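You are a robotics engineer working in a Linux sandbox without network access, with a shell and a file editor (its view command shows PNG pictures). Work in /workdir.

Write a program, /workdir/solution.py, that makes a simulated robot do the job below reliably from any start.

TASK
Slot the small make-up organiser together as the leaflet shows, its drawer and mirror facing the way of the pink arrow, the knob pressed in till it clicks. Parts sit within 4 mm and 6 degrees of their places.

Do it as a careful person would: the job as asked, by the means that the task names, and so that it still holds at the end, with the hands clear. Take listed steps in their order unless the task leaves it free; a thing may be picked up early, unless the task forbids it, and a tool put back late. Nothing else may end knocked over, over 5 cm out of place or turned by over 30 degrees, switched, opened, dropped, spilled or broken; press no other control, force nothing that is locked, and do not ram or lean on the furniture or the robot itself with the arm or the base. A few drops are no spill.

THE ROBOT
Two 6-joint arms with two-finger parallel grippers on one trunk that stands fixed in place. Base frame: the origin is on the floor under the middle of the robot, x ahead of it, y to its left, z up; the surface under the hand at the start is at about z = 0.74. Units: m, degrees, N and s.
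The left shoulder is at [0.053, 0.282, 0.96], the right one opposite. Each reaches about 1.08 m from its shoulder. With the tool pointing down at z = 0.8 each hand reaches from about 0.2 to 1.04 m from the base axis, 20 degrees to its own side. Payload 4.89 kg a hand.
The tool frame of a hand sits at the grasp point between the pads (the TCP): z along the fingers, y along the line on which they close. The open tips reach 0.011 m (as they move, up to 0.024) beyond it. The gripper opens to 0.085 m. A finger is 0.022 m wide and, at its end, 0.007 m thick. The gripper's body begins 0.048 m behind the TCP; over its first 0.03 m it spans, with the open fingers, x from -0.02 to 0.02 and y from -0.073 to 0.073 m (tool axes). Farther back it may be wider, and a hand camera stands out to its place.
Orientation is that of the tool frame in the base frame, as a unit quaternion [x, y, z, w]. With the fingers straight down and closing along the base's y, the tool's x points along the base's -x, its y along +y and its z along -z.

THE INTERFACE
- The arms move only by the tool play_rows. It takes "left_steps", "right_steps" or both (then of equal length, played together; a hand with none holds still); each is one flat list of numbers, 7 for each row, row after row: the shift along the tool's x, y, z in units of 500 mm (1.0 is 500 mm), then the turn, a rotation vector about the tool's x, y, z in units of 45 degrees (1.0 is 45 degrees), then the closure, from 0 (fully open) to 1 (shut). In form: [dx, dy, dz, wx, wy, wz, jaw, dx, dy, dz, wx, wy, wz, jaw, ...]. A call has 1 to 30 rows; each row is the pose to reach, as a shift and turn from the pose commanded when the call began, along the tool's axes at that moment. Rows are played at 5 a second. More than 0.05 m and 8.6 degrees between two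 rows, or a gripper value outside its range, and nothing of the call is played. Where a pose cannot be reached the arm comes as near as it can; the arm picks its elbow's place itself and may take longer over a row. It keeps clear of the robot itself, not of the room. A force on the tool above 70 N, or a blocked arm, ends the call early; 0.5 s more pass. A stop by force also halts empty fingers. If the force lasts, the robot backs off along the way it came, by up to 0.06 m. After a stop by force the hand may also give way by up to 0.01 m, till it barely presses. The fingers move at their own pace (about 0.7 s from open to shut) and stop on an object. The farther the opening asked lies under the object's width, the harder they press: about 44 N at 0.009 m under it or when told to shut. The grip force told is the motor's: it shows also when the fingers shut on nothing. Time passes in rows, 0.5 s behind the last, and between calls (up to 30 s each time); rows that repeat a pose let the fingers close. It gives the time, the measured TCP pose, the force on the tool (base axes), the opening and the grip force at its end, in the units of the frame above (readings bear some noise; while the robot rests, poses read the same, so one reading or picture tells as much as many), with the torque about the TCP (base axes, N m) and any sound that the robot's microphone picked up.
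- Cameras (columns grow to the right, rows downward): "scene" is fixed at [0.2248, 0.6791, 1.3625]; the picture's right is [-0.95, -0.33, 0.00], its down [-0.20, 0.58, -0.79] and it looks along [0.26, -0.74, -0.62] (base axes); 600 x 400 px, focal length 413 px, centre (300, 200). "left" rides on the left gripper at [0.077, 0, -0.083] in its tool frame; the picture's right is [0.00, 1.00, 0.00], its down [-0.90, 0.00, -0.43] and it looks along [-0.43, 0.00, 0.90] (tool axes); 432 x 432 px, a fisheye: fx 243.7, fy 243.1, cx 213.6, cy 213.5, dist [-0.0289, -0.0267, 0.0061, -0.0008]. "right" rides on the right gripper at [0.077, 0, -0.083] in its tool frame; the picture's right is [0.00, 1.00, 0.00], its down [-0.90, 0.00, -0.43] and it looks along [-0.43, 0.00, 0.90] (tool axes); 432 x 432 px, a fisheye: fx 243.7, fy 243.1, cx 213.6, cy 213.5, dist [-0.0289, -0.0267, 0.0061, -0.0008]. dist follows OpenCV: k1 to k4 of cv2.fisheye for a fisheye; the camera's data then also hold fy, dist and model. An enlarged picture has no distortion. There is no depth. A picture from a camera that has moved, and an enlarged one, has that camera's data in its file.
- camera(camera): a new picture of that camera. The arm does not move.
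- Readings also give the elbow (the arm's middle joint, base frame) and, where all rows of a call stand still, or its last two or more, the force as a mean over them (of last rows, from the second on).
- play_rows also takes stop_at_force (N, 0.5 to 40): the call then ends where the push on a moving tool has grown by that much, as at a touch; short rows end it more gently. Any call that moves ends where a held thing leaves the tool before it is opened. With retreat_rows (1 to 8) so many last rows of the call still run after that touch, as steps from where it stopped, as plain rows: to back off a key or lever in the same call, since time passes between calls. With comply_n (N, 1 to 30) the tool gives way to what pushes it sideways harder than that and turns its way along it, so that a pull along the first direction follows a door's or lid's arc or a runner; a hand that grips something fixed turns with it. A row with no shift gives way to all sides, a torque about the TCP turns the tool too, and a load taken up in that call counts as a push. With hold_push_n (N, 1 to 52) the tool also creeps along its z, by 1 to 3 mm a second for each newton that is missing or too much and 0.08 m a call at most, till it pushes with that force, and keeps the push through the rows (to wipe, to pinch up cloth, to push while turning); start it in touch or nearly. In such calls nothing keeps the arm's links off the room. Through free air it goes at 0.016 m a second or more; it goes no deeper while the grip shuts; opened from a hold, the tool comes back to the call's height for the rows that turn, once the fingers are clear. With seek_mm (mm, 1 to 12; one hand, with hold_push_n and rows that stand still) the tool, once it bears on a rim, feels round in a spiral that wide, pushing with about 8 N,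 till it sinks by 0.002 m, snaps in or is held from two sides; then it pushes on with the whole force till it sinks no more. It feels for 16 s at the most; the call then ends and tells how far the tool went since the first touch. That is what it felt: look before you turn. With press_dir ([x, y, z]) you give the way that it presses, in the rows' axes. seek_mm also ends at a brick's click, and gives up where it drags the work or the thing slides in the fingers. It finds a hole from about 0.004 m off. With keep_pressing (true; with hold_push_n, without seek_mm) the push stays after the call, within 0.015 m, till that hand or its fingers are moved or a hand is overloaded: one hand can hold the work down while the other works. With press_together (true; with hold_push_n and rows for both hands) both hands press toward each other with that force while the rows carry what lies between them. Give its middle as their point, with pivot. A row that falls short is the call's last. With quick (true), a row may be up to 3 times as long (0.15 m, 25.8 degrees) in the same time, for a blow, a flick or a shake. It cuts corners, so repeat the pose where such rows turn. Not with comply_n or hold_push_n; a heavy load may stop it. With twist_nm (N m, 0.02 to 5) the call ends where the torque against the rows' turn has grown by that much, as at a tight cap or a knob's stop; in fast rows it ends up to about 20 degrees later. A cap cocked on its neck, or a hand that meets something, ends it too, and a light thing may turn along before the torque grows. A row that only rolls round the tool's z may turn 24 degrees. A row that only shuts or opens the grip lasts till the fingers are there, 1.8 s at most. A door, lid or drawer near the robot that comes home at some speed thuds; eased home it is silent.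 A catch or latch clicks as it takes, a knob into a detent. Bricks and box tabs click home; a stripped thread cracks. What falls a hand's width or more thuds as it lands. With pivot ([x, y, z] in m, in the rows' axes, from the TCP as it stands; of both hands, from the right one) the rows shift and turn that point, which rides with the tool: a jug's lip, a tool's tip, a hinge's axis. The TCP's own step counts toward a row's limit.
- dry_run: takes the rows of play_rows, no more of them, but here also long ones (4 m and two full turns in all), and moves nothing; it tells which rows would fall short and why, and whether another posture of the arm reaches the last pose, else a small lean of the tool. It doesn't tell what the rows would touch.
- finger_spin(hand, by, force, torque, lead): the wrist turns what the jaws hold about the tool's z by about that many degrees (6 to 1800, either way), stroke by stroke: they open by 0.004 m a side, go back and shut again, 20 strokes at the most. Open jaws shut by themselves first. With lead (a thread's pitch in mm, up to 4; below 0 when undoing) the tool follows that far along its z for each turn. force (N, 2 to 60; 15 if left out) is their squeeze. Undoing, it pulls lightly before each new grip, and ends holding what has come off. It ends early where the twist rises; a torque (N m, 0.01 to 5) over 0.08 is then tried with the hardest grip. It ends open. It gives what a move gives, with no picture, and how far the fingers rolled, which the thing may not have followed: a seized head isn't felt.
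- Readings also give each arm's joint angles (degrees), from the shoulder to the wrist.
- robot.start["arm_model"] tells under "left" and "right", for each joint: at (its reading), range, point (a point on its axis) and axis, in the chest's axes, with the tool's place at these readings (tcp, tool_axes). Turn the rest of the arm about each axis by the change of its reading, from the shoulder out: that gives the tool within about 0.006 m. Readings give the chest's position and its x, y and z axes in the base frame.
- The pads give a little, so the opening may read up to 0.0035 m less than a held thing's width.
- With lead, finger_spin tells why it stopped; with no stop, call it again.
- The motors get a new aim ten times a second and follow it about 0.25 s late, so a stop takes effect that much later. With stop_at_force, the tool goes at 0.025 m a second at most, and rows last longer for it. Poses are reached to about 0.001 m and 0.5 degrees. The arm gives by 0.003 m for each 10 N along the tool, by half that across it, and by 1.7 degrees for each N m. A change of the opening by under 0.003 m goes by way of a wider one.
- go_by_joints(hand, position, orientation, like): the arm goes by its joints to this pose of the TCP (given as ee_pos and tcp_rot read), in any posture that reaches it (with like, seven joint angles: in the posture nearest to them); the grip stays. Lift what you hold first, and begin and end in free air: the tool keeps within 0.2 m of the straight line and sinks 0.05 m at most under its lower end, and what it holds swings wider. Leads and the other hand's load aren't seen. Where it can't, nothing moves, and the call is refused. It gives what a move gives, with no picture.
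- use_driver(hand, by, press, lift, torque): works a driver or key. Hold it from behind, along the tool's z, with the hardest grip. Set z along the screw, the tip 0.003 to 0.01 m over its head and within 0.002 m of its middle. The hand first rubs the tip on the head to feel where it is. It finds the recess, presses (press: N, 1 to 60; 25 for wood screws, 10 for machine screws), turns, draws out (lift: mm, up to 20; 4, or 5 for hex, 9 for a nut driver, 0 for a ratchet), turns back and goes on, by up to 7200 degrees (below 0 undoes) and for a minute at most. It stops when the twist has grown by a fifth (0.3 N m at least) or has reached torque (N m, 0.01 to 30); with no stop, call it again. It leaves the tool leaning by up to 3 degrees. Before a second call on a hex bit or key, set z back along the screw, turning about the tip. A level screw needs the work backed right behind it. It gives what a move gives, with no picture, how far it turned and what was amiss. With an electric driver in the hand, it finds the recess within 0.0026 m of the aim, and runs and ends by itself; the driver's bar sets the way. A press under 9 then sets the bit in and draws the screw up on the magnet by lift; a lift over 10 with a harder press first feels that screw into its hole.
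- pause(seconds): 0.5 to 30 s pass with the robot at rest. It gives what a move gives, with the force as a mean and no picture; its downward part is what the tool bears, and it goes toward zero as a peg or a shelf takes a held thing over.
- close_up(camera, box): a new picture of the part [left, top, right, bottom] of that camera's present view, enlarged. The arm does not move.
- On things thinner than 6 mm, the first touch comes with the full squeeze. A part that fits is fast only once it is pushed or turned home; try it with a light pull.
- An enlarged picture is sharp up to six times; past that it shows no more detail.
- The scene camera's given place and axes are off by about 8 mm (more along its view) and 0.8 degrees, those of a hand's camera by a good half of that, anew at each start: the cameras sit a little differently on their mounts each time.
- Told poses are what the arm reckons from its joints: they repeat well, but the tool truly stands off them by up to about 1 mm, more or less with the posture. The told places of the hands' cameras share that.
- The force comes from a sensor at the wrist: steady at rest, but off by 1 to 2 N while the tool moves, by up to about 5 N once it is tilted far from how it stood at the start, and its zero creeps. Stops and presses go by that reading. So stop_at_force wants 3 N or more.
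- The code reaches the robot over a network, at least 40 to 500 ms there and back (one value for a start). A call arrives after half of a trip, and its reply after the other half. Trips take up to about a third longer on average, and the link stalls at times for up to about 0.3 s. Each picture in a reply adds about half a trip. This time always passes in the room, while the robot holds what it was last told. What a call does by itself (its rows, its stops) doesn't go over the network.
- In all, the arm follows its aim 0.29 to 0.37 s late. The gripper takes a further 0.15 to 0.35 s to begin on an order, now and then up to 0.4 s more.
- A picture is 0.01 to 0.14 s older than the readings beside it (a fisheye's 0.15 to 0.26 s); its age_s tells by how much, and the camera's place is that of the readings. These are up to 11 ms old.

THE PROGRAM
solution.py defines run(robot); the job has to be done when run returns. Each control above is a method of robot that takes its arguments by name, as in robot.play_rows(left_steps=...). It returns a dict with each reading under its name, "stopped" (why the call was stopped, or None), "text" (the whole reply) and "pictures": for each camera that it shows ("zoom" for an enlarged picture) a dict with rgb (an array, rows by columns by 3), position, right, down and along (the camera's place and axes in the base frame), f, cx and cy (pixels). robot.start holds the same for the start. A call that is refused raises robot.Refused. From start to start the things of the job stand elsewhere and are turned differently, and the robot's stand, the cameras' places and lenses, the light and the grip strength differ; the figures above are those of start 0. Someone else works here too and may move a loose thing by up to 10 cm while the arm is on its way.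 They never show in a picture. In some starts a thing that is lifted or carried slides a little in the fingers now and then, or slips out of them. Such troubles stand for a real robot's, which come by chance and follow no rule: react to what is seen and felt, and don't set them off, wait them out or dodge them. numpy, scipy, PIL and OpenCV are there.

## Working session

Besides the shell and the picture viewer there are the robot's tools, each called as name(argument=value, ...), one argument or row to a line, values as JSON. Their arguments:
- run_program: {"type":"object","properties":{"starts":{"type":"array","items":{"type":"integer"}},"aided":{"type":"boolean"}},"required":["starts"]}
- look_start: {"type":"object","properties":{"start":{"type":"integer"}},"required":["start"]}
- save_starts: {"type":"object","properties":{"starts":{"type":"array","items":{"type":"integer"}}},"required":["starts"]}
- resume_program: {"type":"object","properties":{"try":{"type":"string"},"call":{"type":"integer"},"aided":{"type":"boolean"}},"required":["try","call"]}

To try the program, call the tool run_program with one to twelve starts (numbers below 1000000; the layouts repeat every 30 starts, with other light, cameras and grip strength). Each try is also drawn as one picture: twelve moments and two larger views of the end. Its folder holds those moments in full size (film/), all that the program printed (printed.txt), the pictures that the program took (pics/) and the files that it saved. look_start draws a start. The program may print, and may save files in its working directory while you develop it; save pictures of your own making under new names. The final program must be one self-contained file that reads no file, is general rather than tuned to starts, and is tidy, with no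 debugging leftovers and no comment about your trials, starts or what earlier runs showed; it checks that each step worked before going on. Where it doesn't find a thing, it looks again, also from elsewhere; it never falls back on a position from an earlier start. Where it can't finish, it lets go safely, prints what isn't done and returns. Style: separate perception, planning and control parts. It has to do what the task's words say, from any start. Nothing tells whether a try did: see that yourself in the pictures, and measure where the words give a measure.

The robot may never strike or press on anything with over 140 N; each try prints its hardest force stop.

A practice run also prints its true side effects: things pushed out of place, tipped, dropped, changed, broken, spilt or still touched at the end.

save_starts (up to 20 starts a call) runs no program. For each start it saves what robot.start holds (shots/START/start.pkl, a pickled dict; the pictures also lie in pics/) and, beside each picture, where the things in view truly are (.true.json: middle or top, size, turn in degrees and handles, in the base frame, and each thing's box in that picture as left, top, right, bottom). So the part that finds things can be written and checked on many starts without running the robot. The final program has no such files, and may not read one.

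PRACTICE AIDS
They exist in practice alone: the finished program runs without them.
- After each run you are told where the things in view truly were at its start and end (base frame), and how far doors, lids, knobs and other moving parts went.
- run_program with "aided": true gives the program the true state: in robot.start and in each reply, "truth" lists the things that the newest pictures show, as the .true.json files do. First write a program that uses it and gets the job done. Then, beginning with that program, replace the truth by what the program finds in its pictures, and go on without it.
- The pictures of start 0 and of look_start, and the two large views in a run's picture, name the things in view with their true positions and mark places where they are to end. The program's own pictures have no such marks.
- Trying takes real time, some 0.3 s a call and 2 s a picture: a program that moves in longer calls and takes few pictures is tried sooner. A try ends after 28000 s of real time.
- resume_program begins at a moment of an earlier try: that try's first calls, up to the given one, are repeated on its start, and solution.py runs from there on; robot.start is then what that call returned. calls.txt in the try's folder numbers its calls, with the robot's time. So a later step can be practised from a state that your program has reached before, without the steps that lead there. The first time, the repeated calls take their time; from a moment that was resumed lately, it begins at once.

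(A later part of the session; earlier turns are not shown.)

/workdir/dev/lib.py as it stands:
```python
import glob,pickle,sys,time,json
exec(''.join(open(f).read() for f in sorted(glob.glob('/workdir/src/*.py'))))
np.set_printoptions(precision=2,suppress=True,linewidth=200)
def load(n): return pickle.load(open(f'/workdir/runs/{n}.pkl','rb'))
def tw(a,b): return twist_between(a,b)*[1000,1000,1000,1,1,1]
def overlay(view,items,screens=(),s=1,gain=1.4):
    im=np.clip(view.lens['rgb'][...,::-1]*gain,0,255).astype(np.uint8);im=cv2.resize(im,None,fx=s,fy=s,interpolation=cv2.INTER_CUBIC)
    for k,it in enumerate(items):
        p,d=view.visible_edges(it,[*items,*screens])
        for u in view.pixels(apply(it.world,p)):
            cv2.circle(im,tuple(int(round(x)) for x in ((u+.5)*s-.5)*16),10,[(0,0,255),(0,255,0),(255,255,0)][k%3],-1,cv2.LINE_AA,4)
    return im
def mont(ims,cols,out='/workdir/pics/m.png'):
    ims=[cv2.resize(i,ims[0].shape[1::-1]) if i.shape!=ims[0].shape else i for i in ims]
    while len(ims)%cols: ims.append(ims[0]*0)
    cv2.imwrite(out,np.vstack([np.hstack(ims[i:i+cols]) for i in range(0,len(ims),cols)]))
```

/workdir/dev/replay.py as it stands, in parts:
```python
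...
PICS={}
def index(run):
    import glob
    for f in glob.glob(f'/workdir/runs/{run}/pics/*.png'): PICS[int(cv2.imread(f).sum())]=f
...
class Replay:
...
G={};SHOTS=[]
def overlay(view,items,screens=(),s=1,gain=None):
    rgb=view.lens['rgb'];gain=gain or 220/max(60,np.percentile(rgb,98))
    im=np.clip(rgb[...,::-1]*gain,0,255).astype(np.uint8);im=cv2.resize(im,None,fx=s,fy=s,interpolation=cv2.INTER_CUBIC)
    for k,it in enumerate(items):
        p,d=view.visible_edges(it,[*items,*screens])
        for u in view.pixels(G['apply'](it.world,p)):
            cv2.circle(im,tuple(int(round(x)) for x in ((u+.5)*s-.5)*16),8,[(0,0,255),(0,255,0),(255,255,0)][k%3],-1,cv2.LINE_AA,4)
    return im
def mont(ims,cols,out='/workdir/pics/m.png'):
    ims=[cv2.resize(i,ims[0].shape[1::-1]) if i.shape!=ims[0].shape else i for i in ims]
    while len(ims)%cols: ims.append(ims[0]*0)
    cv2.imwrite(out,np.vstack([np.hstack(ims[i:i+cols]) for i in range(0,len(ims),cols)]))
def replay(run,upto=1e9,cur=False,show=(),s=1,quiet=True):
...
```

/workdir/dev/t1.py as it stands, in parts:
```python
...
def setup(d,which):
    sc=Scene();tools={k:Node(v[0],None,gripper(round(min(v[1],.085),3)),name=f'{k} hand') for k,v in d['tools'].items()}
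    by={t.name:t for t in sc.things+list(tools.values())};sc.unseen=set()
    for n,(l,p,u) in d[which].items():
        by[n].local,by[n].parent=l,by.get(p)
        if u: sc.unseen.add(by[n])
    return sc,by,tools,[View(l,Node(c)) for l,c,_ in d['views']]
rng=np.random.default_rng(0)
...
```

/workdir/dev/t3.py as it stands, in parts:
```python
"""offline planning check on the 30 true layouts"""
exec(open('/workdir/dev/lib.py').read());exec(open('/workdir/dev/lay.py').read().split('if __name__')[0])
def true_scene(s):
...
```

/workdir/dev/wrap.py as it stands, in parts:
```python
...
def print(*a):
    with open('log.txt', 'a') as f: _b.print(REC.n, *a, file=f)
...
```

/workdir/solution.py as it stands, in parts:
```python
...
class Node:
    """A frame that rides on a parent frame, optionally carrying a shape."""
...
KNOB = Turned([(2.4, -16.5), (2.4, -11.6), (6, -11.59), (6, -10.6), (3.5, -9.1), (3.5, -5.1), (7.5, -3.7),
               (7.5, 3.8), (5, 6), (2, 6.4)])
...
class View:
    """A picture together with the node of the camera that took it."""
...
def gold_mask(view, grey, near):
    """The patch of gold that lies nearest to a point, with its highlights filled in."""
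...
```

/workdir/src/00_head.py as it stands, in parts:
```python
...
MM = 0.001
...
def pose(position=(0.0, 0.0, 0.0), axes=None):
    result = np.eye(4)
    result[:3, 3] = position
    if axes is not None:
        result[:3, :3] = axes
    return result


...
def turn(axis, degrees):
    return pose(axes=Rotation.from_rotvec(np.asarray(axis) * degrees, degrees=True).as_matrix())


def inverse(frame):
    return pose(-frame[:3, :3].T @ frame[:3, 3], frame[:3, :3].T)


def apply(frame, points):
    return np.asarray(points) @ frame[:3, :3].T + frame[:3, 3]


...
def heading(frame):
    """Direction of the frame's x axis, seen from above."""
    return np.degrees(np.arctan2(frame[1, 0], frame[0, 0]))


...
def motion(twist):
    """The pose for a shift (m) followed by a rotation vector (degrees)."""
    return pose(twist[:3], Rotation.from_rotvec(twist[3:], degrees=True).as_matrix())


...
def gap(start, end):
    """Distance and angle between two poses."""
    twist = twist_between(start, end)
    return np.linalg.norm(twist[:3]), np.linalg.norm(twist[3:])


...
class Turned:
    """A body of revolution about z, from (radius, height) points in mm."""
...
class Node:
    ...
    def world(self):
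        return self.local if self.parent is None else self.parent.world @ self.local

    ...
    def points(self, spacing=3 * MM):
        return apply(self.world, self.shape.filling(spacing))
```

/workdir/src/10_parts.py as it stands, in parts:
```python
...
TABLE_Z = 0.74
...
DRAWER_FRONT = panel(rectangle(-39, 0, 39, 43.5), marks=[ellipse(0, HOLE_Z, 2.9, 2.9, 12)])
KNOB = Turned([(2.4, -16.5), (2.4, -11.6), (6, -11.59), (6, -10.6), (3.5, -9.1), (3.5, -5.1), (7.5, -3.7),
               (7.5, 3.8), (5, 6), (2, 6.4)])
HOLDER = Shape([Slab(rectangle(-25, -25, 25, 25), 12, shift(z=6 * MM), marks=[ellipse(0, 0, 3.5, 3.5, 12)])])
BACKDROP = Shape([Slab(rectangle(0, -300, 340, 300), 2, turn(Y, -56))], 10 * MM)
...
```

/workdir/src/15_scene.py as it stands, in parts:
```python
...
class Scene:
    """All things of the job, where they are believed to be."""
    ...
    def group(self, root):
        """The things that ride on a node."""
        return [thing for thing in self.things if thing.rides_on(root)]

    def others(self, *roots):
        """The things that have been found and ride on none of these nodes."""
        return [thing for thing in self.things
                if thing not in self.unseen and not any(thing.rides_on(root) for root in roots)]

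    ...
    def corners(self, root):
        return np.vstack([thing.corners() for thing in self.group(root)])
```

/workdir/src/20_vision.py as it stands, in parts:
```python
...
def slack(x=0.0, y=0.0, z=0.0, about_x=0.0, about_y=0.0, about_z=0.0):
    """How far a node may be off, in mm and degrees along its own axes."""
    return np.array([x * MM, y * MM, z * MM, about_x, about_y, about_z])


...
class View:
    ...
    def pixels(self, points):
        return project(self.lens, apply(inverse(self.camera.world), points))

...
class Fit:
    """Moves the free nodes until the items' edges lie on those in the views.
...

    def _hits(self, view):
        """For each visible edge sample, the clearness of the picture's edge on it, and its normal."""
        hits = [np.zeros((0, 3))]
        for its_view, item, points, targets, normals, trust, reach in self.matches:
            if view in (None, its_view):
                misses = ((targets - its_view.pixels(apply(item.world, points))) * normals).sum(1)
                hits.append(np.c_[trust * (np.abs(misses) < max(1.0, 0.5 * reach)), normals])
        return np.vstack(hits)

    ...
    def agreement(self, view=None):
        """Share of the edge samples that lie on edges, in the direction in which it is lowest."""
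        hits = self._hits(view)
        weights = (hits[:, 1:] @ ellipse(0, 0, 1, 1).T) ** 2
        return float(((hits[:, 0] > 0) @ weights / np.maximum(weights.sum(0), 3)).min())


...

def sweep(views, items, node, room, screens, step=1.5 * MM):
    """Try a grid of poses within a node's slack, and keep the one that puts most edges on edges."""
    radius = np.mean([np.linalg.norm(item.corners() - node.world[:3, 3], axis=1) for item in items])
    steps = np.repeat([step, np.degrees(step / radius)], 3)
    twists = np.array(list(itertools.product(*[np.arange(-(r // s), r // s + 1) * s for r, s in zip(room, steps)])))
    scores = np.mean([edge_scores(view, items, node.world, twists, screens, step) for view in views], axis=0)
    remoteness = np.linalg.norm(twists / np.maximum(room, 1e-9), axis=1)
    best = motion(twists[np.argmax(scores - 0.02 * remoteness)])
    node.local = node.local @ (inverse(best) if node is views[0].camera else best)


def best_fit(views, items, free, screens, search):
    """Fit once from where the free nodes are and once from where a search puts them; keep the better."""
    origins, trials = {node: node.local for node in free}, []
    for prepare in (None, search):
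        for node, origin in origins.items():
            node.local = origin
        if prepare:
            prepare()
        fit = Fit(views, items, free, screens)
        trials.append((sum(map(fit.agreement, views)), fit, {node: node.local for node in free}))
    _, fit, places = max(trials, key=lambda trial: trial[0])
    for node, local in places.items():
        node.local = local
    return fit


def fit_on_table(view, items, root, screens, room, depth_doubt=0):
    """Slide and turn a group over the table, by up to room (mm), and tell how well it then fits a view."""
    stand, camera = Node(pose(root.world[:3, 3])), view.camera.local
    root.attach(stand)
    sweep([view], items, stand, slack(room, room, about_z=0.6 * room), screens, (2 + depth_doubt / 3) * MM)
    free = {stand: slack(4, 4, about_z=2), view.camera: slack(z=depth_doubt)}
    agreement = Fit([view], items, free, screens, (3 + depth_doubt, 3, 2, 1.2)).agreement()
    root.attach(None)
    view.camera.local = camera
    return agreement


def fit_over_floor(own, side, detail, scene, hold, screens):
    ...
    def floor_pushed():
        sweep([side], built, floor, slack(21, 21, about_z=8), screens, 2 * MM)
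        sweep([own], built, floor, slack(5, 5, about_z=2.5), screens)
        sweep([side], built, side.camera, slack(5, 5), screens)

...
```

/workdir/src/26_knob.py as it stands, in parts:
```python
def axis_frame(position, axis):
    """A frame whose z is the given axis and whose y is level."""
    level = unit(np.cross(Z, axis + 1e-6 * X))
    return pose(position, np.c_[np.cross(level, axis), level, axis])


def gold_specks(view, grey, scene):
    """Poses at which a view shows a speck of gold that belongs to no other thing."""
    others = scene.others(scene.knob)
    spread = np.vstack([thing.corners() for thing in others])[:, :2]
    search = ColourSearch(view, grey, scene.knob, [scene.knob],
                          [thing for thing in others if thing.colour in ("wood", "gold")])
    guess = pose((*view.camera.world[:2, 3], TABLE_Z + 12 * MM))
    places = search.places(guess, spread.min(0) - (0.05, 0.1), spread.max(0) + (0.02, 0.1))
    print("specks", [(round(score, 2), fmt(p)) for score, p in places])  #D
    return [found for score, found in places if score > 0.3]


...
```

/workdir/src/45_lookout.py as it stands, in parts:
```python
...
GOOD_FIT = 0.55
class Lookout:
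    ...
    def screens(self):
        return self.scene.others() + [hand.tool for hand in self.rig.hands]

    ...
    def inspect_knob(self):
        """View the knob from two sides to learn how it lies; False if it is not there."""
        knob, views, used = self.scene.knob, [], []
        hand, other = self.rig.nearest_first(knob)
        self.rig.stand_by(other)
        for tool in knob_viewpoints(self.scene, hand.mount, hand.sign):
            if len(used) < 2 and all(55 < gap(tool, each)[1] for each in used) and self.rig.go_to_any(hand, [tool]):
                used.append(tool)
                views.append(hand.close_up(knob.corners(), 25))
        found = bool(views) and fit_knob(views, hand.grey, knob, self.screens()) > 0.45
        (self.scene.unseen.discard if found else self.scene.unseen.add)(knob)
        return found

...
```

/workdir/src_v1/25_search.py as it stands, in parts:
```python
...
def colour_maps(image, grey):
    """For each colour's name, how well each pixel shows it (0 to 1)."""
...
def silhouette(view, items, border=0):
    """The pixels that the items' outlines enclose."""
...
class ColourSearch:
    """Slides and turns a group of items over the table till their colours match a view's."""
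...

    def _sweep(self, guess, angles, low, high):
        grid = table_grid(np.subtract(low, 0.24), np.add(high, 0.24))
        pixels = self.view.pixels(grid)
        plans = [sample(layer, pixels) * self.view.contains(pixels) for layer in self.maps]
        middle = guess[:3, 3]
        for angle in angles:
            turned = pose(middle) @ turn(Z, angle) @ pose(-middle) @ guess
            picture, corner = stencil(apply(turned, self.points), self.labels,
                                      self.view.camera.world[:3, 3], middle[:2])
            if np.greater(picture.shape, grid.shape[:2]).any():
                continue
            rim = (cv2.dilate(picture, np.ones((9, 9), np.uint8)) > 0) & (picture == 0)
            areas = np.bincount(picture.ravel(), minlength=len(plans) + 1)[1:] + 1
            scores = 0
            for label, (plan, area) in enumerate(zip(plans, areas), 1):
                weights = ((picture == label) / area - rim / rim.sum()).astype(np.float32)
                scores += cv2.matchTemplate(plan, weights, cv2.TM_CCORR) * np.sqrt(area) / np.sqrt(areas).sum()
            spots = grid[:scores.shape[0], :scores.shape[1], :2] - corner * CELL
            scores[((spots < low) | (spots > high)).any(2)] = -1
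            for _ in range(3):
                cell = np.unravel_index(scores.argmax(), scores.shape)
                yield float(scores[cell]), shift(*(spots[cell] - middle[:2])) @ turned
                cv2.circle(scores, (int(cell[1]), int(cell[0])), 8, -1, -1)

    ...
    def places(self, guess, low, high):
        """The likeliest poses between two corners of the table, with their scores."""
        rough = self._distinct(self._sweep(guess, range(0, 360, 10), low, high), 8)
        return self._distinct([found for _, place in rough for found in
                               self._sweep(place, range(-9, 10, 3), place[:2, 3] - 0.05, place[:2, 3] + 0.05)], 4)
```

```bash
cd /workdir && for s in 0 20 9 27; do echo "## $s"; grep -v " dry \|  cal \| search " runs/012_start$s/log.txt | cut -c1-200; grep -c " dry " runs/012_start$s/log.txt; done; grep -h " search \| cal " runs/012_start*/log.txt | awk '{if($2=="cal")printf "%s ",$3; else {n=index($0,"[");printf "%s; ",substr($0,10,n-10)}}'
```

```text
## 0
15 mount [-1.84  1.99  1.89 -0.14  0.11 -0.    1.45  4.8   0.    0.05] 1.72
26 mount [-1.27  5.64 16.53  0.03  0.3  -0.11 -0.33 -0.51 -0.22  0.11] 1.2
43 specks [(0.67, '[261.2 13.6 752.0 yaw 11.0 tilt 0.0]'), (0.67, '[261.2 13.6 752.0 yaw 131.0 tilt 0.0]'), (0.67, '[261.2 13.6 752.0 yaw -109.0 tilt 0.0]'), (0.67, '[261.2 13.6 752.0 yaw 83.0 tilt 0.
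51 knob 2 [(0.74, [0.0, 0.0, 1.0]), (0.52, [-0.0, -0.1, -1.0]), (0.42, [0.3, -0.7, -0.7])] [262.9 10.7 756.9 yaw -0.0 tilt 0.9]
51 == checkpoint call 51 t=68.5 survey
53 lay left [254.4 19.3 771.9 yaw -45.0 tilt 30.0] -> [276.9 121.7 763.7 yaw 60.0 tilt 55.0] [270.0 109.6 750.3 yaw 145.7 tilt 84.8]
56 knob track 0.76 [ 0.27  0.23  0.01  0.   -0.   -0.  ]
59 between 0.98 0.75
60 grip left -30 0.0149 [-1.7  1.5  0.2] [ 0.42  0.28 -0.22 -0.16  0.05 -0.17]
75 knob 2 [(0.63, [0.5, 0.9, 0.0]), (0.52, [0.5, 0.3, -0.8]), (0.46, [0.7, 0.2, -0.7])] [270.2 110.2 746.9 yaw 57.6 tilt 87.6]
75 == checkpoint call 75 t=122.5 laid
82 knob 2 [(0.64, [0.5, 0.9, 0.0]), (0.51, [0.5, 0.3, -0.8]), (0.48, [0.5, 0.3, -0.8])] [270.0 110.0 747.2 yaw 57.5 tilt 87.3]
87 left 0 -0.12 [1, 1, 1, 1, 1]
92 left 0 0 [1, 1, 1, 1, 1]
97 left 0 0.12 [1, 1, 1, 1, 1]
104 right 0 -0.12 [1, 1, 1, 1, 1]
109 right 0 0 [1, 1, 1, 1, 1]
114 right 0 0.12 [1, 1, 1, 1, 1]
114 == end call 114 t=149.5 real 198 cpu 18
2
## 20
15 mount [-4.38  1.7  -5.45 -0.03 -0.29 -0.    6.81  2.41 -0.   -0.14] 1.07
26 mount [-3.58  3.57 -2.45  0.23 -0.11 -0.49  0.54 -0.31  0.39  0.08] 2.6
43 specks [(0.74, '[606.7 -63.1 752.0 yaw 54.0 tilt 0.0]'), (0.74, '[606.7 -63.1 752.0 yaw 174.0 tilt 0.0]'), (0.74, '[606.7 -63.1 752.0 yaw -66.0 tilt 0.0]'), (0.73, '[606.7 -63.1 752.0 yaw 100.0 til
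51 knob 2 [(0.25, [-0.2, -0.6, -0.8]), (0.2, [0.1, -1.0, -0.2]), (0.2, [-0.3, 0.3, -0.9])] [615.7 -83.6 702.1 yaw 60.7 tilt 142.1]
57 knob 1 [(0.79, [-0.0, -0.0, -1.0]), (0.53, [0.1, 0.0, 1.0]), (0.47, [0.5, -0.4, -0.8])] [605.0 -63.1 747.4 yaw 180.0 tilt 179.9]
57 == checkpoint call 57 t=75.8 survey
59 lay right [595.6 -63.1 767.4 yaw -0.0 tilt 20.0] -> [367.7 64.5 763.7 yaw 80.0 tilt 55.0] [364.7 47.9 749.5 yaw -100.0 tilt 105.0]
62 knob track 0.85 [ 0.92  0.18  0.    0.   -0.   -0.  ]
65 between 0.98 0.87
66 grip right -20 0.0144 [0.1 0.4 0.7] [ 0.04  0.24  0.07 -0.25 -0.04 -0.07]
83 knob 2 [(0.46, [0.0, 0.1, -1.0]), (0.46, [-0.1, 1.0, 0.2]), (0.46, [-0.1, -1.0, 0.1])] [365.7 52.8 748.4 yaw 179.9 tilt 176.1]
83 == checkpoint call 83 t=129.0 laid
90 knob 2 [(0.51, [-0.1, -1.0, 0.1]), (0.51, [0.3, -0.8, -0.6]), (0.47, [0.1, 0.1, -1.0])] [365.8 49.2 749.4 yaw -85.8 tilt 85.5]
95 left 0 -0.12 [1, 1, 1, 1, 1]
100 left 0 0 [1, 1, 1, 1, 1]
105 left 0 0.12 [1, 1, 1, 1, 1]
112 right 0 -0.12 [1, 1, 1, 1, 1]
117 right 0 0 [1, 1, 1, 1, 1]
122 right 0 0.12 [1, 1, 1, 1, 1]
122 == end call 122 t=154.4 real 208 cpu 20
2
## 9
15 mount [ 0.8  -1.9   1.56  0.36  0.28  0.02 -3.55 -2.33  0.    0.04] 1.99
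26 mount [-0.24  3.91  2.47 -0.33  0.17 -0.23 -0.51 -0.97  0.05 -0.22] 1.57
43 specks [(0.75, '[320.0 -4.2 752.0 yaw 69.0 tilt 0.0]'), (0.75, '[320.0 -4.2 752.0 yaw -171.0 tilt 0.0]'), (0.75, '[320.0 -4.2 752.0 yaw 20.0 tilt 0.0]'), (0.75, '[320.0 -4.2 752.0 yaw 140.0 tilt 0.
51 knob 2 [(0.6, [-0.5, 0.4, -0.7]), (0.56, [-0.2, 1.0, 0.2]), (0.49, [-0.2, -0.6, -0.8])] [319.7 -1.9 749.3 yaw -30.4 tilt 138.5]
51 == checkpoint call 51 t=73.0 survey
53 lay left [309.2 4.2 767.3 yaw -30.4 tilt 30.0] -> [259.0 -154.2 769.5 yaw -80.0 tilt 20.0] [258.0 -148.2 748.6 yaw 100.0 tilt 89.2]
56 knob track 0.72 [-1.49  1.18  1.13  0.   -0.    0.  ]
59 between 0.98 0.79
60 grip left -30 0.0144 [1.2 1.1 2.5] [-0.16  0.36 -0.54 -0.08  0.    0.11]
77 knob 2 [(0.56, [-0.0, 1.0, 0.1]), (0.55, [0.3, 0.7, -0.6]), (0.51, [-0.0, 0.7, -0.7])] [256.9 -146.6 749.0 yaw 88.5 tilt 85.7]
77 == checkpoint call 77 t=128.7 laid
84 knob 2 [(0.6, [-0.0, 1.0, 0.1]), (0.59, [0.3, 0.6, -0.7]), (0.54, [0.0, 0.7, -0.7])] [257.4 -147.1 748.5 yaw 88.9 tilt 85.5]
91 left 0 -0.12 [1, 1, 1, 1, 1]
96 left 0 0 [1, 1, 1, 1, 1]
101 left 0 0.12 [1, 1, 1, 1, 1]
106 right 0 -0.12 [1, 1, 1, 1, 1]
111 right 0 0 [1, 1, 1, 1, 1]
116 right 0 0.12 [1, 1, 1, 1, 1]
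116 == end call 116 t=154.8 real 205 cpu 18
2
## 27
15 mount [-2.86  1.07 -0.27 -0.02 -0.3   0.    4.91  0.7   0.   -0.2 ] 1.39
26 mount [ 1.5   0.13 -6.5  -0.03 -0.05  0.05 -0.02 -0.07 -0.16 -0.11] 1.56
51 specks [(0.53, '[367.5 65.7 752.0 yaw 74.0 tilt 0.0]'), (0.53, '[367.5 65.7 752.0 yaw -166.0 tilt 0.0]'), (0.53, '[367.5 65.7 752.0 yaw -46.0 tilt 0.0]'), (0.53, '[367.5 65.7 752.0 yaw 26.0 tilt 0.
59 knob 2 [(0.76, [0.0, 0.0, 1.0]), (0.53, [-0.0, 0.0, -1.0]), (0.4, [0.4, 0.6, -0.7])] [367.5 60.0 762.1 yaw -0.0 tilt 1.1]
59 == checkpoint call 59 t=80.0 survey
61 lay left [358.9 68.6 777.2 yaw -45.0 tilt 30.0] -> [274.9 67.3 763.7 yaw 80.0 tilt 55.0] [272.5 53.7 750.3 yaw 166.3 tilt 85.3]
64 knob track 0.8 [ 0.07  0.71  0.01  0.   -0.   -0.  ]
67 between 1.0 0.84
68 grip left -30 0.0143 [-0.6  0.1 -1.1] [-0.06 -0.04  0.21  0.29  0.15 -0.07]
85 knob 2 [(0.65, [0.2, 1.0, 0.0]), (0.51, [0.1, 0.1, -1.0]), (0.48, [0.6, 0.4, -0.7])] [272.4 54.7 746.3 yaw 105.3 tilt 87.9]
85 == checkpoint call 85 t=141.6 laid
92 knob 2 [(0.69, [0.2, 1.0, 0.0]), (0.49, [0.1, 0.2, -1.0]), (0.48, [0.6, 0.4, -0.7])] [272.2 54.5 746.8 yaw 108.9 tilt 88.2]
97 left 0 -0.12 [1, 1, 1, 1, 1]
102 left 0 0 [1, 1, 1, 1, 1]
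107 left 0 0.12 [1, 1, 1, 1, 1]
114 right 0 -0.12 [1, 1, 1, 1, 1]
119 right 0 0 [1, 1, 1, 1, 1]
124 right 0 0.12 [1, 1, 1, 1, 1]
124 == end call 124 t=170.5 real 226 cpu 20
3
right floor 0.9 0.87 ; 0.87 0.82 0.86 0.77 0.77 0.87  left wide rack 0.57 0.8 ;  left cover 0.82 0.77 ;  right narrow rack 0.76 0.93 ;  right long rack 0.82 0.9 ;  right drawer 0.57 0.62 ;  right knob holder 0.85 0.67 ; right floor 0.91 0.79 ; 0.91 0.76 0.86 0.76 0.81 0.82  left wide rack 0.59 0.86 ;  left cover 0.85 0.79 ;  right narrow rack 0.76 0.87 ;  right long rack 0.82 0.75 ;  right drawer 0.7 0.65 ;  right knob holder 0.88 0.86 ; right floor 0.89 0.73 ; 0.82 0.78 0.82 0.65 0.78 0.82  left wide rack 0.55 0.85 ;  left cover 0.83 0.71 ;  right narrow rack 0.73 0.89 ;  right long rack 0.81 0.76 ;  right drawer 0.47 0.27 ;  left drawer 0.41 0.18 ;  right drawer 0.38 0.77 ;  right knob holder 0.86 0.7 ; right floor 0.91 0.75 ; 0.82 0.77 0.82 0.8 0.81 0.82  left wide rack 0.45 0.87 ;  left cover 0.86 0.89 ;  right narrow rack 0.75 0.9 ;  right long rack 0.86 0.67 ;  right drawer 0.59 0.57 ;  right knob holder 0.87 0.77 ; 
```

```bash
cd /workdir
cat > dev/grab.py <<'EOF'
"""grab.py FUNC RUN... : pickle the views/args of each call of fit_knob"""
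import sys
exec(open('/workdir/dev/replay.py').read().split("if __name__")[0])
out=[]
for run in sys.argv[1:]:
    G.clear();PICS.clear();exec(open(f'/workdir/runs/{run}/solution.py').read(),G);G['print']=lambda *a,**k:None
    f=G['fit_knob']
    def w(views,grey,knob,screens,f=f):
        e=dict(run=run,call=G['REC'].n,views=[(v.lens,v.camera.world) for v in views],grey=grey,guess=knob.world,screens=[(s.name,s.world) for s in screens])
        r=f(views,grey,knob,screens);e['fit']=knob.world;out.append(e);return r
    G['fit_knob']=w
    try: G['run'](Replay(run,1e9))
    except Stop: pass
pickle.dump(out,open('/workdir/runs/knobs_'+sys.argv[1][:3]+'.pkl','wb'))
EOF
python3 dev/grab.py 012_start0 012_start20 012_start9 012_start27
cat > dev/k2.py <<'EOF'
exec(open('/workdir/dev/lib.py').read())
ims=[]
for e in [load('knobs_012')[i] for i in (1,3,5,7,8,11)]:
    k=Node(e['fit'],None,KNOB)
    for l,c in e['views']:
        v=View(l,Node(c));im=overlay(v,[k],gain=1.3);m=gold_mask(v,e['grey'],e['guess'][:3,3])
        cv2.drawContours(im,cv2.findContours(m.astype(np.uint8),0,1)[0],-1,(0,255,0),1);cv2.putText(im,f"{e['run']} {e['call']}",(110,122),0,.4,(0,255,255))
        ims.append(cv2.resize(im[108:324,108:324],None,fx=1.5,fy=1.5))
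mont(ims,4)
EOF
python3 dev/k2.py; cp pics/m.png pics/m2.png; grep -h "search.*drawer" runs/012_start*/log.txt
```

```text
40 search right drawer 0.57 0.62 [311.6 -211.2 740.0 yaw -95.4 tilt 0.0] [1.16, 0.93, 0.88, 0.93]
40 search right drawer 0.7 0.65 [382.7 -166.9 740.0 yaw -95.5 tilt 0.0] [1.28, 0.89, 0.92, 0.93]
40 search right drawer 0.47 0.27 [288.1 -213.5 740.0 yaw -88.6 tilt 0.0] [1.13, 0.84, 0.92, 0.9]
42 search left drawer 0.41 0.18 [243.4 -334.0 740.0 yaw -85.4 tilt 0.0] [0.67, 0.62, 0.65, 0.67]
46 search right drawer 0.38 0.77 [288.1 -214.2 740.0 yaw -88.3 tilt 0.0] [1.21, 0.7, 0.8, 0.69]
40 search right drawer 0.59 0.57 [285.8 -228.3 740.0 yaw -83.0 tilt 0.0] [1.08, 1.0, 0.92, 0.85]
```

View /workdir/pics/m2.png

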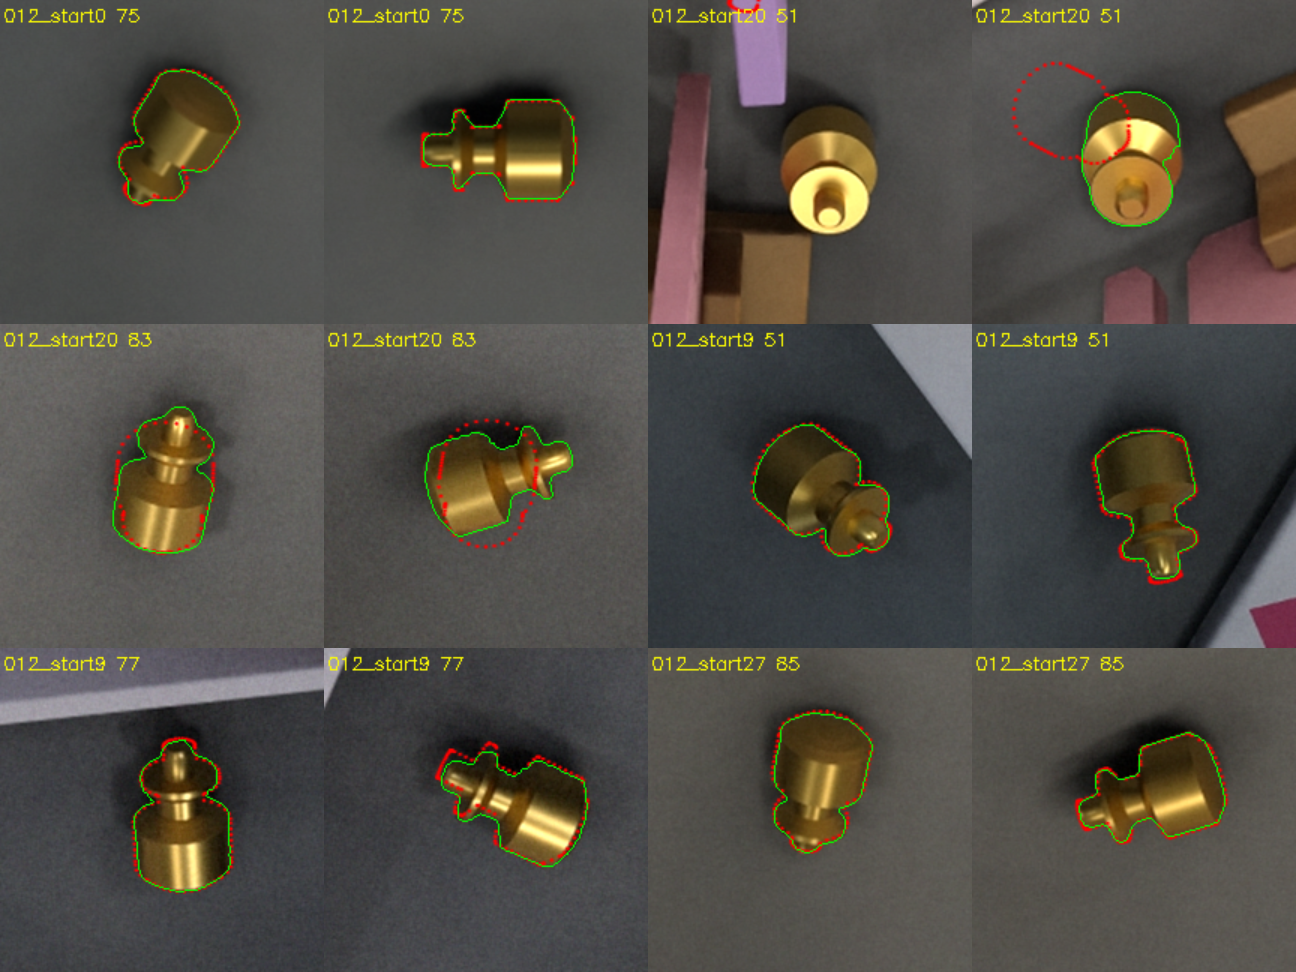

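```bash
cd /workdir && python3 - <<'EOF'
p='src/10_parts.py';s=open(p).read()
a=s.index('KNOB = Turned');b=s.index('HOLDER =')
s=s[:a]+'''KNOB = Turned([(1.2, -16.6), (2.3, -15), (2.3, -12.01), (6, -12), (6, -11), (3.3, -9.5), (3.3, -5.5), (7.5, -4),
               (7.5, 4), (5, 5.5), (1, 6.1)])
'''+s[b:]
open(p,'w').write(s)
p='src/26_knob.py';s=open(p).read()
a=s.index('def gold_specks')
s=s[:a]+'''def look_alikes(scene):
    return [thing for thing in scene.others(scene.knob) if thing.colour in ("wood", "gold")]


def gold_specks(view, grey, scene):
    """Poses at which a view shows a speck of gold that belongs to no other thing."""
    spread = np.vstack([thing.corners() for thing in scene.others(scene.knob)])[:, :2]
    search = ColourSearch(view, grey, scene.knob, [scene.knob], look_alikes(scene))
    guess = pose((*view.camera.world[:2, 3], TABLE_Z + 12 * MM))
    places = list(search.scan(guess, [0], spread.min(0) - (0.05, 0.1), spread.max(0) + (0.02, 0.1)))
    print("specks", [(round(score, 2), p[:2, 3]) for score, p in places])  #D
    return [found for score, found in places if score > 0.3]


def knob_patch(view, grey, scene):
    """A view that shows nothing but the patch of gold nearest to the knob, and that patch's middle."""
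    gold = (colour_maps(view.image, grey)["gold"] > 0.5) & ~silhouette(view, look_alikes(scene), 2)
    gold = cv2.morphologyEx(gold.astype(np.uint8), cv2.MORPH_OPEN, np.ones((3, 3), np.uint8))
    near = scene.knob.world[:3, 3]
    scale = MM * view.lens["f"] / np.linalg.norm(near - view.camera.world[:3, 3])
    patches = [patch for patch in cv2.findContours(gold, cv2.RETR_EXTERNAL, cv2.CHAIN_APPROX_NONE)[0]
               if 90 < cv2.contourArea(patch) / scale ** 2 < 400]
    if not patches:
        return view, None
    patch = min(patches, key=lambda each: np.linalg.norm(each.mean((0, 1)) - view.pixels(near)))
    mask = cv2.erode(cv2.fillPoly(np.zeros_like(gold), [patch], 200), np.ones((3, 3), np.uint8))
    return View({**view.lens, "rgb": np.dstack([mask] * 3)}, view.camera), np.argwhere(mask).mean(0)[::-1]


def fit_knob(views, grey, scene, screens):
    """Find the knob's place and attitude in close views, and tell how well they fit."""
    knob, guess = scene.knob, scene.knob.world[:3, 3]
    sightings = [knob_patch(view, grey, scene) for view in views]
    views = [view for view, _ in sightings]

    def misses(point):
        return np.concatenate([view.pixels(point) - pixel for view, pixel in sightings if pixel is not None]
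                              + [(point - guess) * (10, 10, 300)])

    middle, trials = least_squares(misses, guess).x, []
    for bearing, tilt in [(0, 0), (0, 180), *itertools.product(range(0, 360, 30), (90, 138))]:
        axis = apply(turn(Z, bearing) @ turn(Y, tilt), Z)
        knob.local = axis_frame(middle + 3 * MM * axis, axis)
        trials.append((Fit(views, [knob], {knob: slack(2, 2, 2, 15, 2)}, screens).agreement(), knob.local))
    ordered = sorted(trials, key=lambda trial: -trial[0])  #D
    agreement, knob.local = max(trials, key=lambda trial: trial[0])
    height = knob.points()[:, 2].min() - TABLE_Z
    if height < 3 * MM:
        sight = np.mean([view.camera.world[:3, 3] for view in views], axis=0) - middle
        knob.local = pose(-height * sight / sight[2]) @ knob.local
    print("knob", [p is not None for _, p in sightings], [(round(a, 2), p[:3, 2].round(1).tolist()) for a, p in ordered[:1] + [t for t in ordered if t[1][:3, 2] @ ordered[0][1][:3, 2] < 0.9][:1]], round(height * 1e3, 1), fmt(knob.world))  #D
    return agreement
'''
open(p,'w').write(s)
p='src/25_search.py';s=open(p).read()
s=s.replace('    def _sweep(self, guess, angles, low, high):\n','    def scan(self, guess, angles, low, high):\n        """For each turn of a guessed pose, its best few places and their scores."""\n').replace('self._sweep(','self.scan(');open(p,'w').write(s)
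p='src/45_lookout.py';s=open(p).read()
s=s.replace("fit_knob(views, hand.grey, knob, self.screens()) > 0.45","fit_knob(views, hand.grey, self.scene, self.screens()) > GOOD_FIT");open(p,'w').write(s)
EOF
cat > dev/k2.py <<'EOF'
exec(open('/workdir/dev/lib.py').read())
def fmt(p): return f"[{p[0,3]*1000:.1f} {p[1,3]*1000:.1f} {p[2,3]*1000:.1f} yaw {heading(p):.1f} tilt {np.degrees(np.arccos(np.clip(p[2,2],-1,1))):.1f}]"
for e in load('knobs_012'):
    sc=Scene();by={t.name:t for t in sc.things}
    for n,w in e['screens']:
        if n in by: by[n].parent=None;by[n].local=w;sc.unseen.discard(by[n])
    sc.knob.local=e['guess'];t=time.time();print(e['run'],e['call'],end=' ')
    fit_knob([View(l,Node(c)) for l,c in e['views']],e['grey'],sc,sc.others())
print(time.time()-t)
EOF
python3 dev/k2.py; python3 dev/replay.py 012_start27:40,42,46 012_start9:40
```

```text
012_start0 51 knob [True, True] [(0.45, [-0.0, 0.1, 1.0]), (0.44, [0.4, -0.6, -0.7])] -0.5 [263.1 11.1 756.6 yaw 0.0 tilt 3.8]
012_start0 75 knob [True, True] [(0.77, [0.5, 0.9, -0.0]), (0.43, [0.5, 0.4, -0.7])] -0.8 [270.0 110.8 747.6 yaw -119.7 tilt 90.7]
012_start0 82 knob [True, True] [(0.75, [0.5, 0.9, -0.0]), (0.46, [0.5, 0.4, -0.7])] -0.6 [269.9 110.5 747.6 yaw -119.8 tilt 91.1]
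012_start20 51 knob [True, True] [(0.61, [0.0, 0.0, -1.0]), (0.42, [0.0, 0.1, 1.0])] 1.3 [605.1 -62.6 746.1 yaw 180.0 tilt 178.3]
012_start20 57 knob [True, True] [(0.61, [0.0, 0.0, -1.0]), (0.36, [0.0, 0.0, 1.0])] 1.0 [605.5 -62.8 746.1 yaw 180.0 tilt 177.7]
012_start20 83 knob [True, True] [(0.56, [-0.2, -1.0, -0.0]), (0.42, [0.1, -0.7, -0.7])] 3.0 [365.0 49.7 750.6 yaw 69.5 tilt 90.2]
012_start20 90 knob [True, True] [(0.76, [-0.2, -1.0, 0.0]), (0.45, [0.1, -0.7, -0.7])] 1.8 [366.0 48.1 747.6 yaw -95.8 tilt 88.4]
012_start9 51 knob [True, True] [(0.58, [-0.5, 0.5, -0.7]), (0.51, [-0.2, 1.0, 0.0])] 0.6 [319.5 -2.4 748.0 yaw -60.1 tilt 135.8]
012_start9 77 knob [True, True] [(0.51, [-0.1, 1.0, 0.0]), (0.44, [0.2, 0.6, -0.7])] 0.8 [257.3 -145.4 747.6 yaw 92.4 tilt 88.6]
012_start9 84 knob [True, True] [(0.55, [-0.1, 1.0, 0.0]), (0.43, [0.2, 0.6, -0.7])] 0.2 [257.6 -146.1 747.6 yaw 92.3 tilt 88.9]
012_start27 59 knob [True, True] [(0.46, [-0.0, -0.0, 1.0]), (0.3, [0.7, -0.0, -0.7])] 5.5 [367.1 59.8 762.1 yaw -0.0 tilt 3.2]
012_start27 85 knob [True, True] [(0.71, [0.2, 1.0, -0.0]), (0.38, [0.0, -0.1, 1.0])] -1.0 [272.0 55.4 747.6 yaw -95.1 tilt 91.0]
012_start27 92 knob [True, True] [(0.77, [0.2, 1.0, -0.0]), (0.38, [0.0, 0.0, -1.0])] -1.2 [272.1 55.1 747.6 yaw -95.3 tilt 91.7]
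1.5474421977996826
40 search right drawer 0.47 0.27 [288.1 -213.5 740.0 yaw -88.6 tilt 0.0] [1.13, 0.84, 0.92, 0.9]
42 search left drawer 0.41 0.18 [243.4 -334.0 740.0 yaw -85.4 tilt 0.0] [0.67, 0.62, 0.65, 0.67]
46 search right drawer 0.38 0.77 [288.1 -214.2 740.0 yaw -88.3 tilt 0.0] [1.21, 0.7, 0.8, 0.69]
40 search right drawer 0.59 0.57 [285.8 -228.3 740.0 yaw -83.0 tilt 0.0] [1.08, 1.0, 0.92, 0.85]
```

View /workdir/pics/m.png

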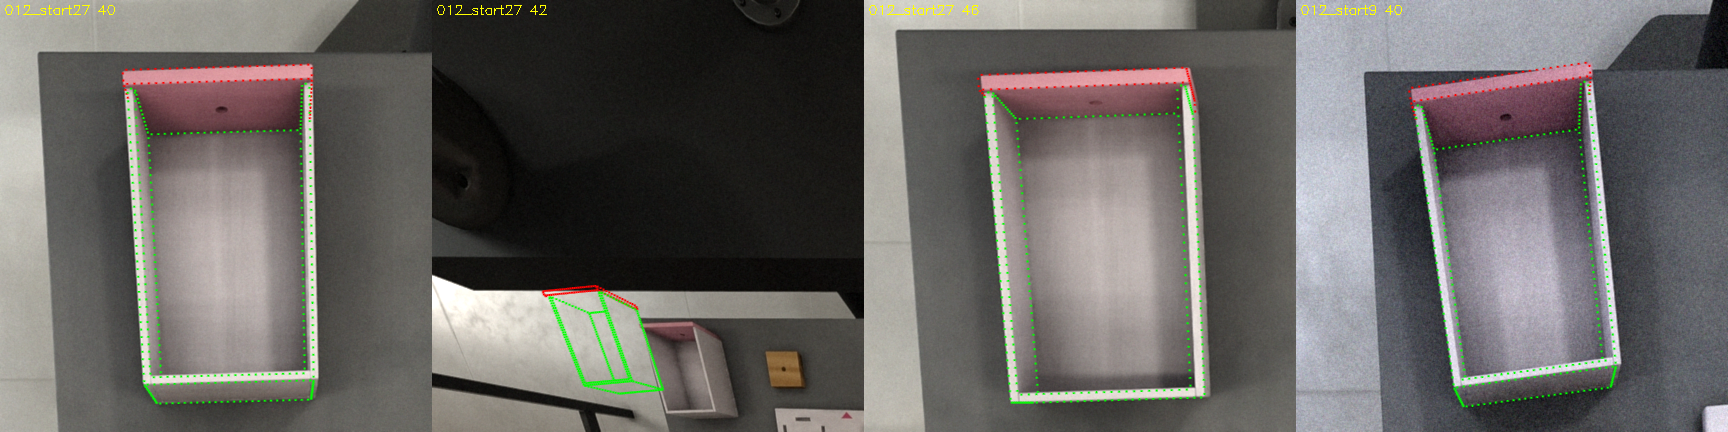

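```bash
cd /workdir && python3 - <<'EOF'
p='src/20_vision.py';s=open(p).read()
s=s.replace('''    node.local = node.local @ (inverse(best) if node is views[0].camera else best)
''','''    node.local = node.local @ (inverse(best) if node is views[0].camera else best)
    if refine:
        sweep(views, items, node, 1.4 * steps * (room > 0), screens, step / 3, False)
''').replace("def sweep(views, items, node, room, screens, step=1.5 * MM):","def sweep(views, items, node, room, screens, step=2 * MM, refine=True):")
s=s.replace("(3 + depth_doubt, 3, 2, 1.2)","(1.5 + depth_doubt, 1.5 + depth_doubt / 3, 1.2)")
s=s.replace("slack(21, 21, about_z=8), screens, 2 * MM)","slack(21, 21, about_z=8), screens, refine=False)")
s=s.replace("        fit = Fit(views, items, free, screens)\n","        fit = Fit(views, items, free, screens, (1.5, 1.2, 0.8) if prepare else (3, 2, 1.2, 0.8))\n")
open(p,'w').write(s)
p='src/26_knob.py';s=open(p).read()
s=s.replace('''        trials.append((Fit(views, [knob], {knob: slack(2, 2, 2, 15, 2)}, screens).agreement(), knob.local))
''','''        fit = Fit(views, [knob], {knob: slack(2, 2, 2, 15, 2), **{view.camera: slack(0.3, 0.3) for view in views}},
                  screens, (4, 3, 2, 1.2))
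        trials.append((fit.agreement(), knob.local))
        fit.undo()
''')
open(p,'w').write(s)
p='src/20_vision.py';s=open(p).read()
s=s.replace('''    def _hits(''','''    def undo(self):
        for node, origin in zip(self.nodes, self.origins):
            node.local = origin

    def _hits(''')
open(p,'w').write(s)
EOF
python3 dev/k2.py
cat > dev/t4.py <<'EOF'
exec(open('/workdir/dev/t1.py').read().split("if __name__")[0])
import collections
R=collections.defaultdict(list)
for run in sys.argv[1:]:
    for d in load(run+'/dump'):
        if d['kind']=='measure': continue
        for k in range(2):
            sc,by,tools,views=setup(d,'after');root=by[d['name']];T=root.world
            root.local=T@motion(slack(7,7,0,0,0,4)*rng.uniform(-1,1,6))
            a=fit_on_table(views[-1],sc.group(root),root,sc.others()+list(tools.values()),10,0 if d['calibrated'] else 5)
            R[d['kind'],d['name']].append(f"{a:.2f}/{gap(T,root.world)[0]*1e3:.1f}")
for k,v in R.items(): print(k,*v)
EOF
python3 dev/t4.py 011_start9 011_start13 011_start15 011_start22
```

```text
012_start0 51 knob [True, True] [(0.82, [-0.0, 0.1, 1.0]), (0.55, [0.0, -0.2, -1.0])] -1.4 [263.0 11.0 756.6 yaw 0.0 tilt 3.0]
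012_start0 75 knob [True, True] [(0.99, [0.5, 0.9, -0.0]), (0.69, [0.5, 0.4, -0.8])] -2.4 [270.0 110.7 747.6 yaw -120.0 tilt 91.3]
012_start0 82 knob [True, True] [(0.98, [0.5, 0.9, -0.0]), (0.7, [0.5, 0.4, -0.8])] -1.9 [269.9 110.4 747.6 yaw -119.9 tilt 91.3]
012_start20 51 knob [True, True] [(0.69, [0.0, 0.0, -1.0]), (0.5, [0.0, 0.1, 1.0])] 1.1 [605.1 -62.6 746.1 yaw 180.0 tilt 178.3]
012_start20 57 knob [True, True] [(0.69, [0.0, 0.0, -1.0]), (0.47, [0.0, 0.0, 1.0])] 0.9 [605.4 -62.8 746.1 yaw 180.0 tilt 178.5]
012_start20 83 knob [True, True] [(0.94, [-0.2, -1.0, 0.0]), (0.55, [0.2, -0.6, -0.8])] 1.6 [365.8 48.2 747.6 yaw -110.4 tilt 88.1]
012_start20 90 knob [True, True] [(0.91, [-0.2, -1.0, 0.0]), (0.62, [0.1, -0.6, -0.8])] 0.6 [366.1 48.2 747.6 yaw -110.5 tilt 88.5]
012_start9 51 knob [True, True] [(0.9, [-0.5, 0.5, -0.7]), (0.57, [-0.2, -0.6, -0.8])] -0.3 [319.6 -2.4 748.0 yaw -60.2 tilt 135.2]
012_start9 77 knob [True, True] [(0.89, [-0.1, 1.0, 0.1]), (0.54, [-0.0, 0.5, 0.8])] 0.3 [257.1 -145.5 747.7 yaw 92.5 tilt 86.6]
012_start9 84 knob [True, True] [(0.88, [-0.1, 1.0, 0.0]), (0.5, [0.1, 0.7, -0.7])] -0.2 [257.5 -146.1 747.7 yaw 92.5 tilt 87.5]
012_start27 59 knob [True, True] [(0.54, [-0.0, -0.1, 1.0]), (0.41, [0.1, 0.1, -1.0])] 3.9 [367.8 60.3 760.6 yaw -0.0 tilt 5.5]
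012_start27 85 knob [True, True] [(0.98, [0.2, 1.0, -0.0]), (0.56, [0.2, 0.5, -0.8])] -2.8 [272.1 55.4 747.6 yaw -95.2 tilt 91.8]
012_start27 92 knob [True, True] [(0.99, [0.2, 1.0, -0.0]), (0.55, [0.1, 0.0, -1.0])] -2.6 [272.1 55.1 747.6 yaw -110.3 tilt 91.8]
1.2111382484436035
('search', 'floor') 0.75/0.0 0.75/0.0 0.76/0.2 0.75/0.1 0.78/2.9 0.78/2.8 0.85/3.2 0.85/3.2 0.77/0.0 0.77/0.1 0.77/0.0 0.77/0.0
('search', 'wide rack') 0.88/0.0 0.88/0.0 0.82/0.0 0.82/0.0 0.84/0.0 0.85/0.0 0.92/0.0 0.92/0.0
('search', 'cover') 0.89/0.0 0.89/0.0 0.77/0.0 0.76/0.0 0.73/0.0 0.73/0.0 0.76/0.0 0.76/0.0
('search', 'narrow rack') 0.89/0.0 0.90/0.0 0.92/5.0 0.92/5.0 0.78/5.2 0.80/5.2 0.88/0.0 0.89/0.0 0.92/0.0 0.92/0.0
('search', 'long rack') 0.75/0.0 0.75/0.0 0.74/0.0 0.74/0.0 0.77/0.0 0.74/0.0 0.73/0.0 0.74/0.0
('search', 'drawer') 0.59/2.3 0.52/0.4 0.64/2.0 0.69/0.0 0.66/0.0 0.64/0.0 0.58/0.2 0.57/0.1
('search', 'knob holder') 0.93/0.0 0.96/0.0 0.84/0.0 0.80/0.0 0.81/0.0 0.79/0.0 0.76/0.0 0.75/0.0
('track', 'wide rack') 0.83/0.0 0.83/0.0 0.81/0.0 0.81/0.0 0.85/0.0 0.83/0.0 0.87/0.0 0.88/0.0 0.83/0.0 0.82/0.0 0.83/0.0 0.83/0.0 0.83/0.0 0.83/0.0 0.77/0.0 0.77/0.0 0.83/0.0 0.82/0.0 0.80/0.0 0.80/0.0 0.82/0.0 0.82/0.0 0.83/0.0 0.84/0.0 0.86/0.0 0.86/0.0 0.86/0.0 0.86/0.0 0.89/0.0 0.88/0.0
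('track', 'narrow rack') 0.87/0.0 0.87/0.0 0.83/0.0 0.83/0.0 0.86/0.0 0.86/0.0 0.77/0.0 0.76/0.0 0.85/0.0 0.85/0.0 0.85/0.0 0.85/0.0 0.80/0.0 0.81/0.0 0.73/0.0 0.73/0.0 0.82/0.0 0.82/0.0 0.76/0.0 0.75/0.0 0.72/0.0 0.72/0.0 0.64/0.0 0.64/0.0
('track', 'long rack') 0.72/0.0 0.72/0.0 0.67/0.0 0.67/0.0 0.58/5.3 0.70/0.0
('track', 'drawer') 0.83/0.0 0.83/0.0 0.68/0.1 0.67/0.1 0.77/0.0 0.77/0.0
('track', 'cover') 0.76/0.0 0.76/0.0
```

```bash
cd /workdir && cat > dev/t5.py <<'EOF'
exec(open('/workdir/dev/t1.py').read().split("if __name__")[0])
ims=[]
for run,kind,name in (('011_start9','search','drawer'),('011_start15','track','drawer'),('011_start22','track','long rack'),('011_start22','search','long rack')):
    d=[d for d in load(run+'/dump') if d['kind']==kind and d['name']==name][-1]
    sc,by,tools,views=setup(d,'after');root=by[d['name']];v=views[-1];S=sc.others()+list(tools.values())
    fit=Fit([v],sc.group(root),{root:slack(1,1,about_z=1)},S,(1.2,));s=2
    im=cv2.resize(np.clip(v.lens['rgb'][...,::-1]*1.2,0,255).astype(np.uint8),None,fx=s,fy=s,interpolation=cv2.INTER_CUBIC)
    U=np.vstack([v.pixels(apply(m[1].world,m[2])) for m in fit.matches])
    for u,h in zip(U,fit._hits(None)[:,0]): cv2.circle(im,tuple(int(round(x)) for x in ((u+.5)*s-.5)*16),20,(0,255,0) if h>0 else (0,0,255),-1,cv2.LINE_AA,4)
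    ims.append(im)
mont(ims,2)
EOF
python3 dev/t5.py
```

```text
(no output)
```

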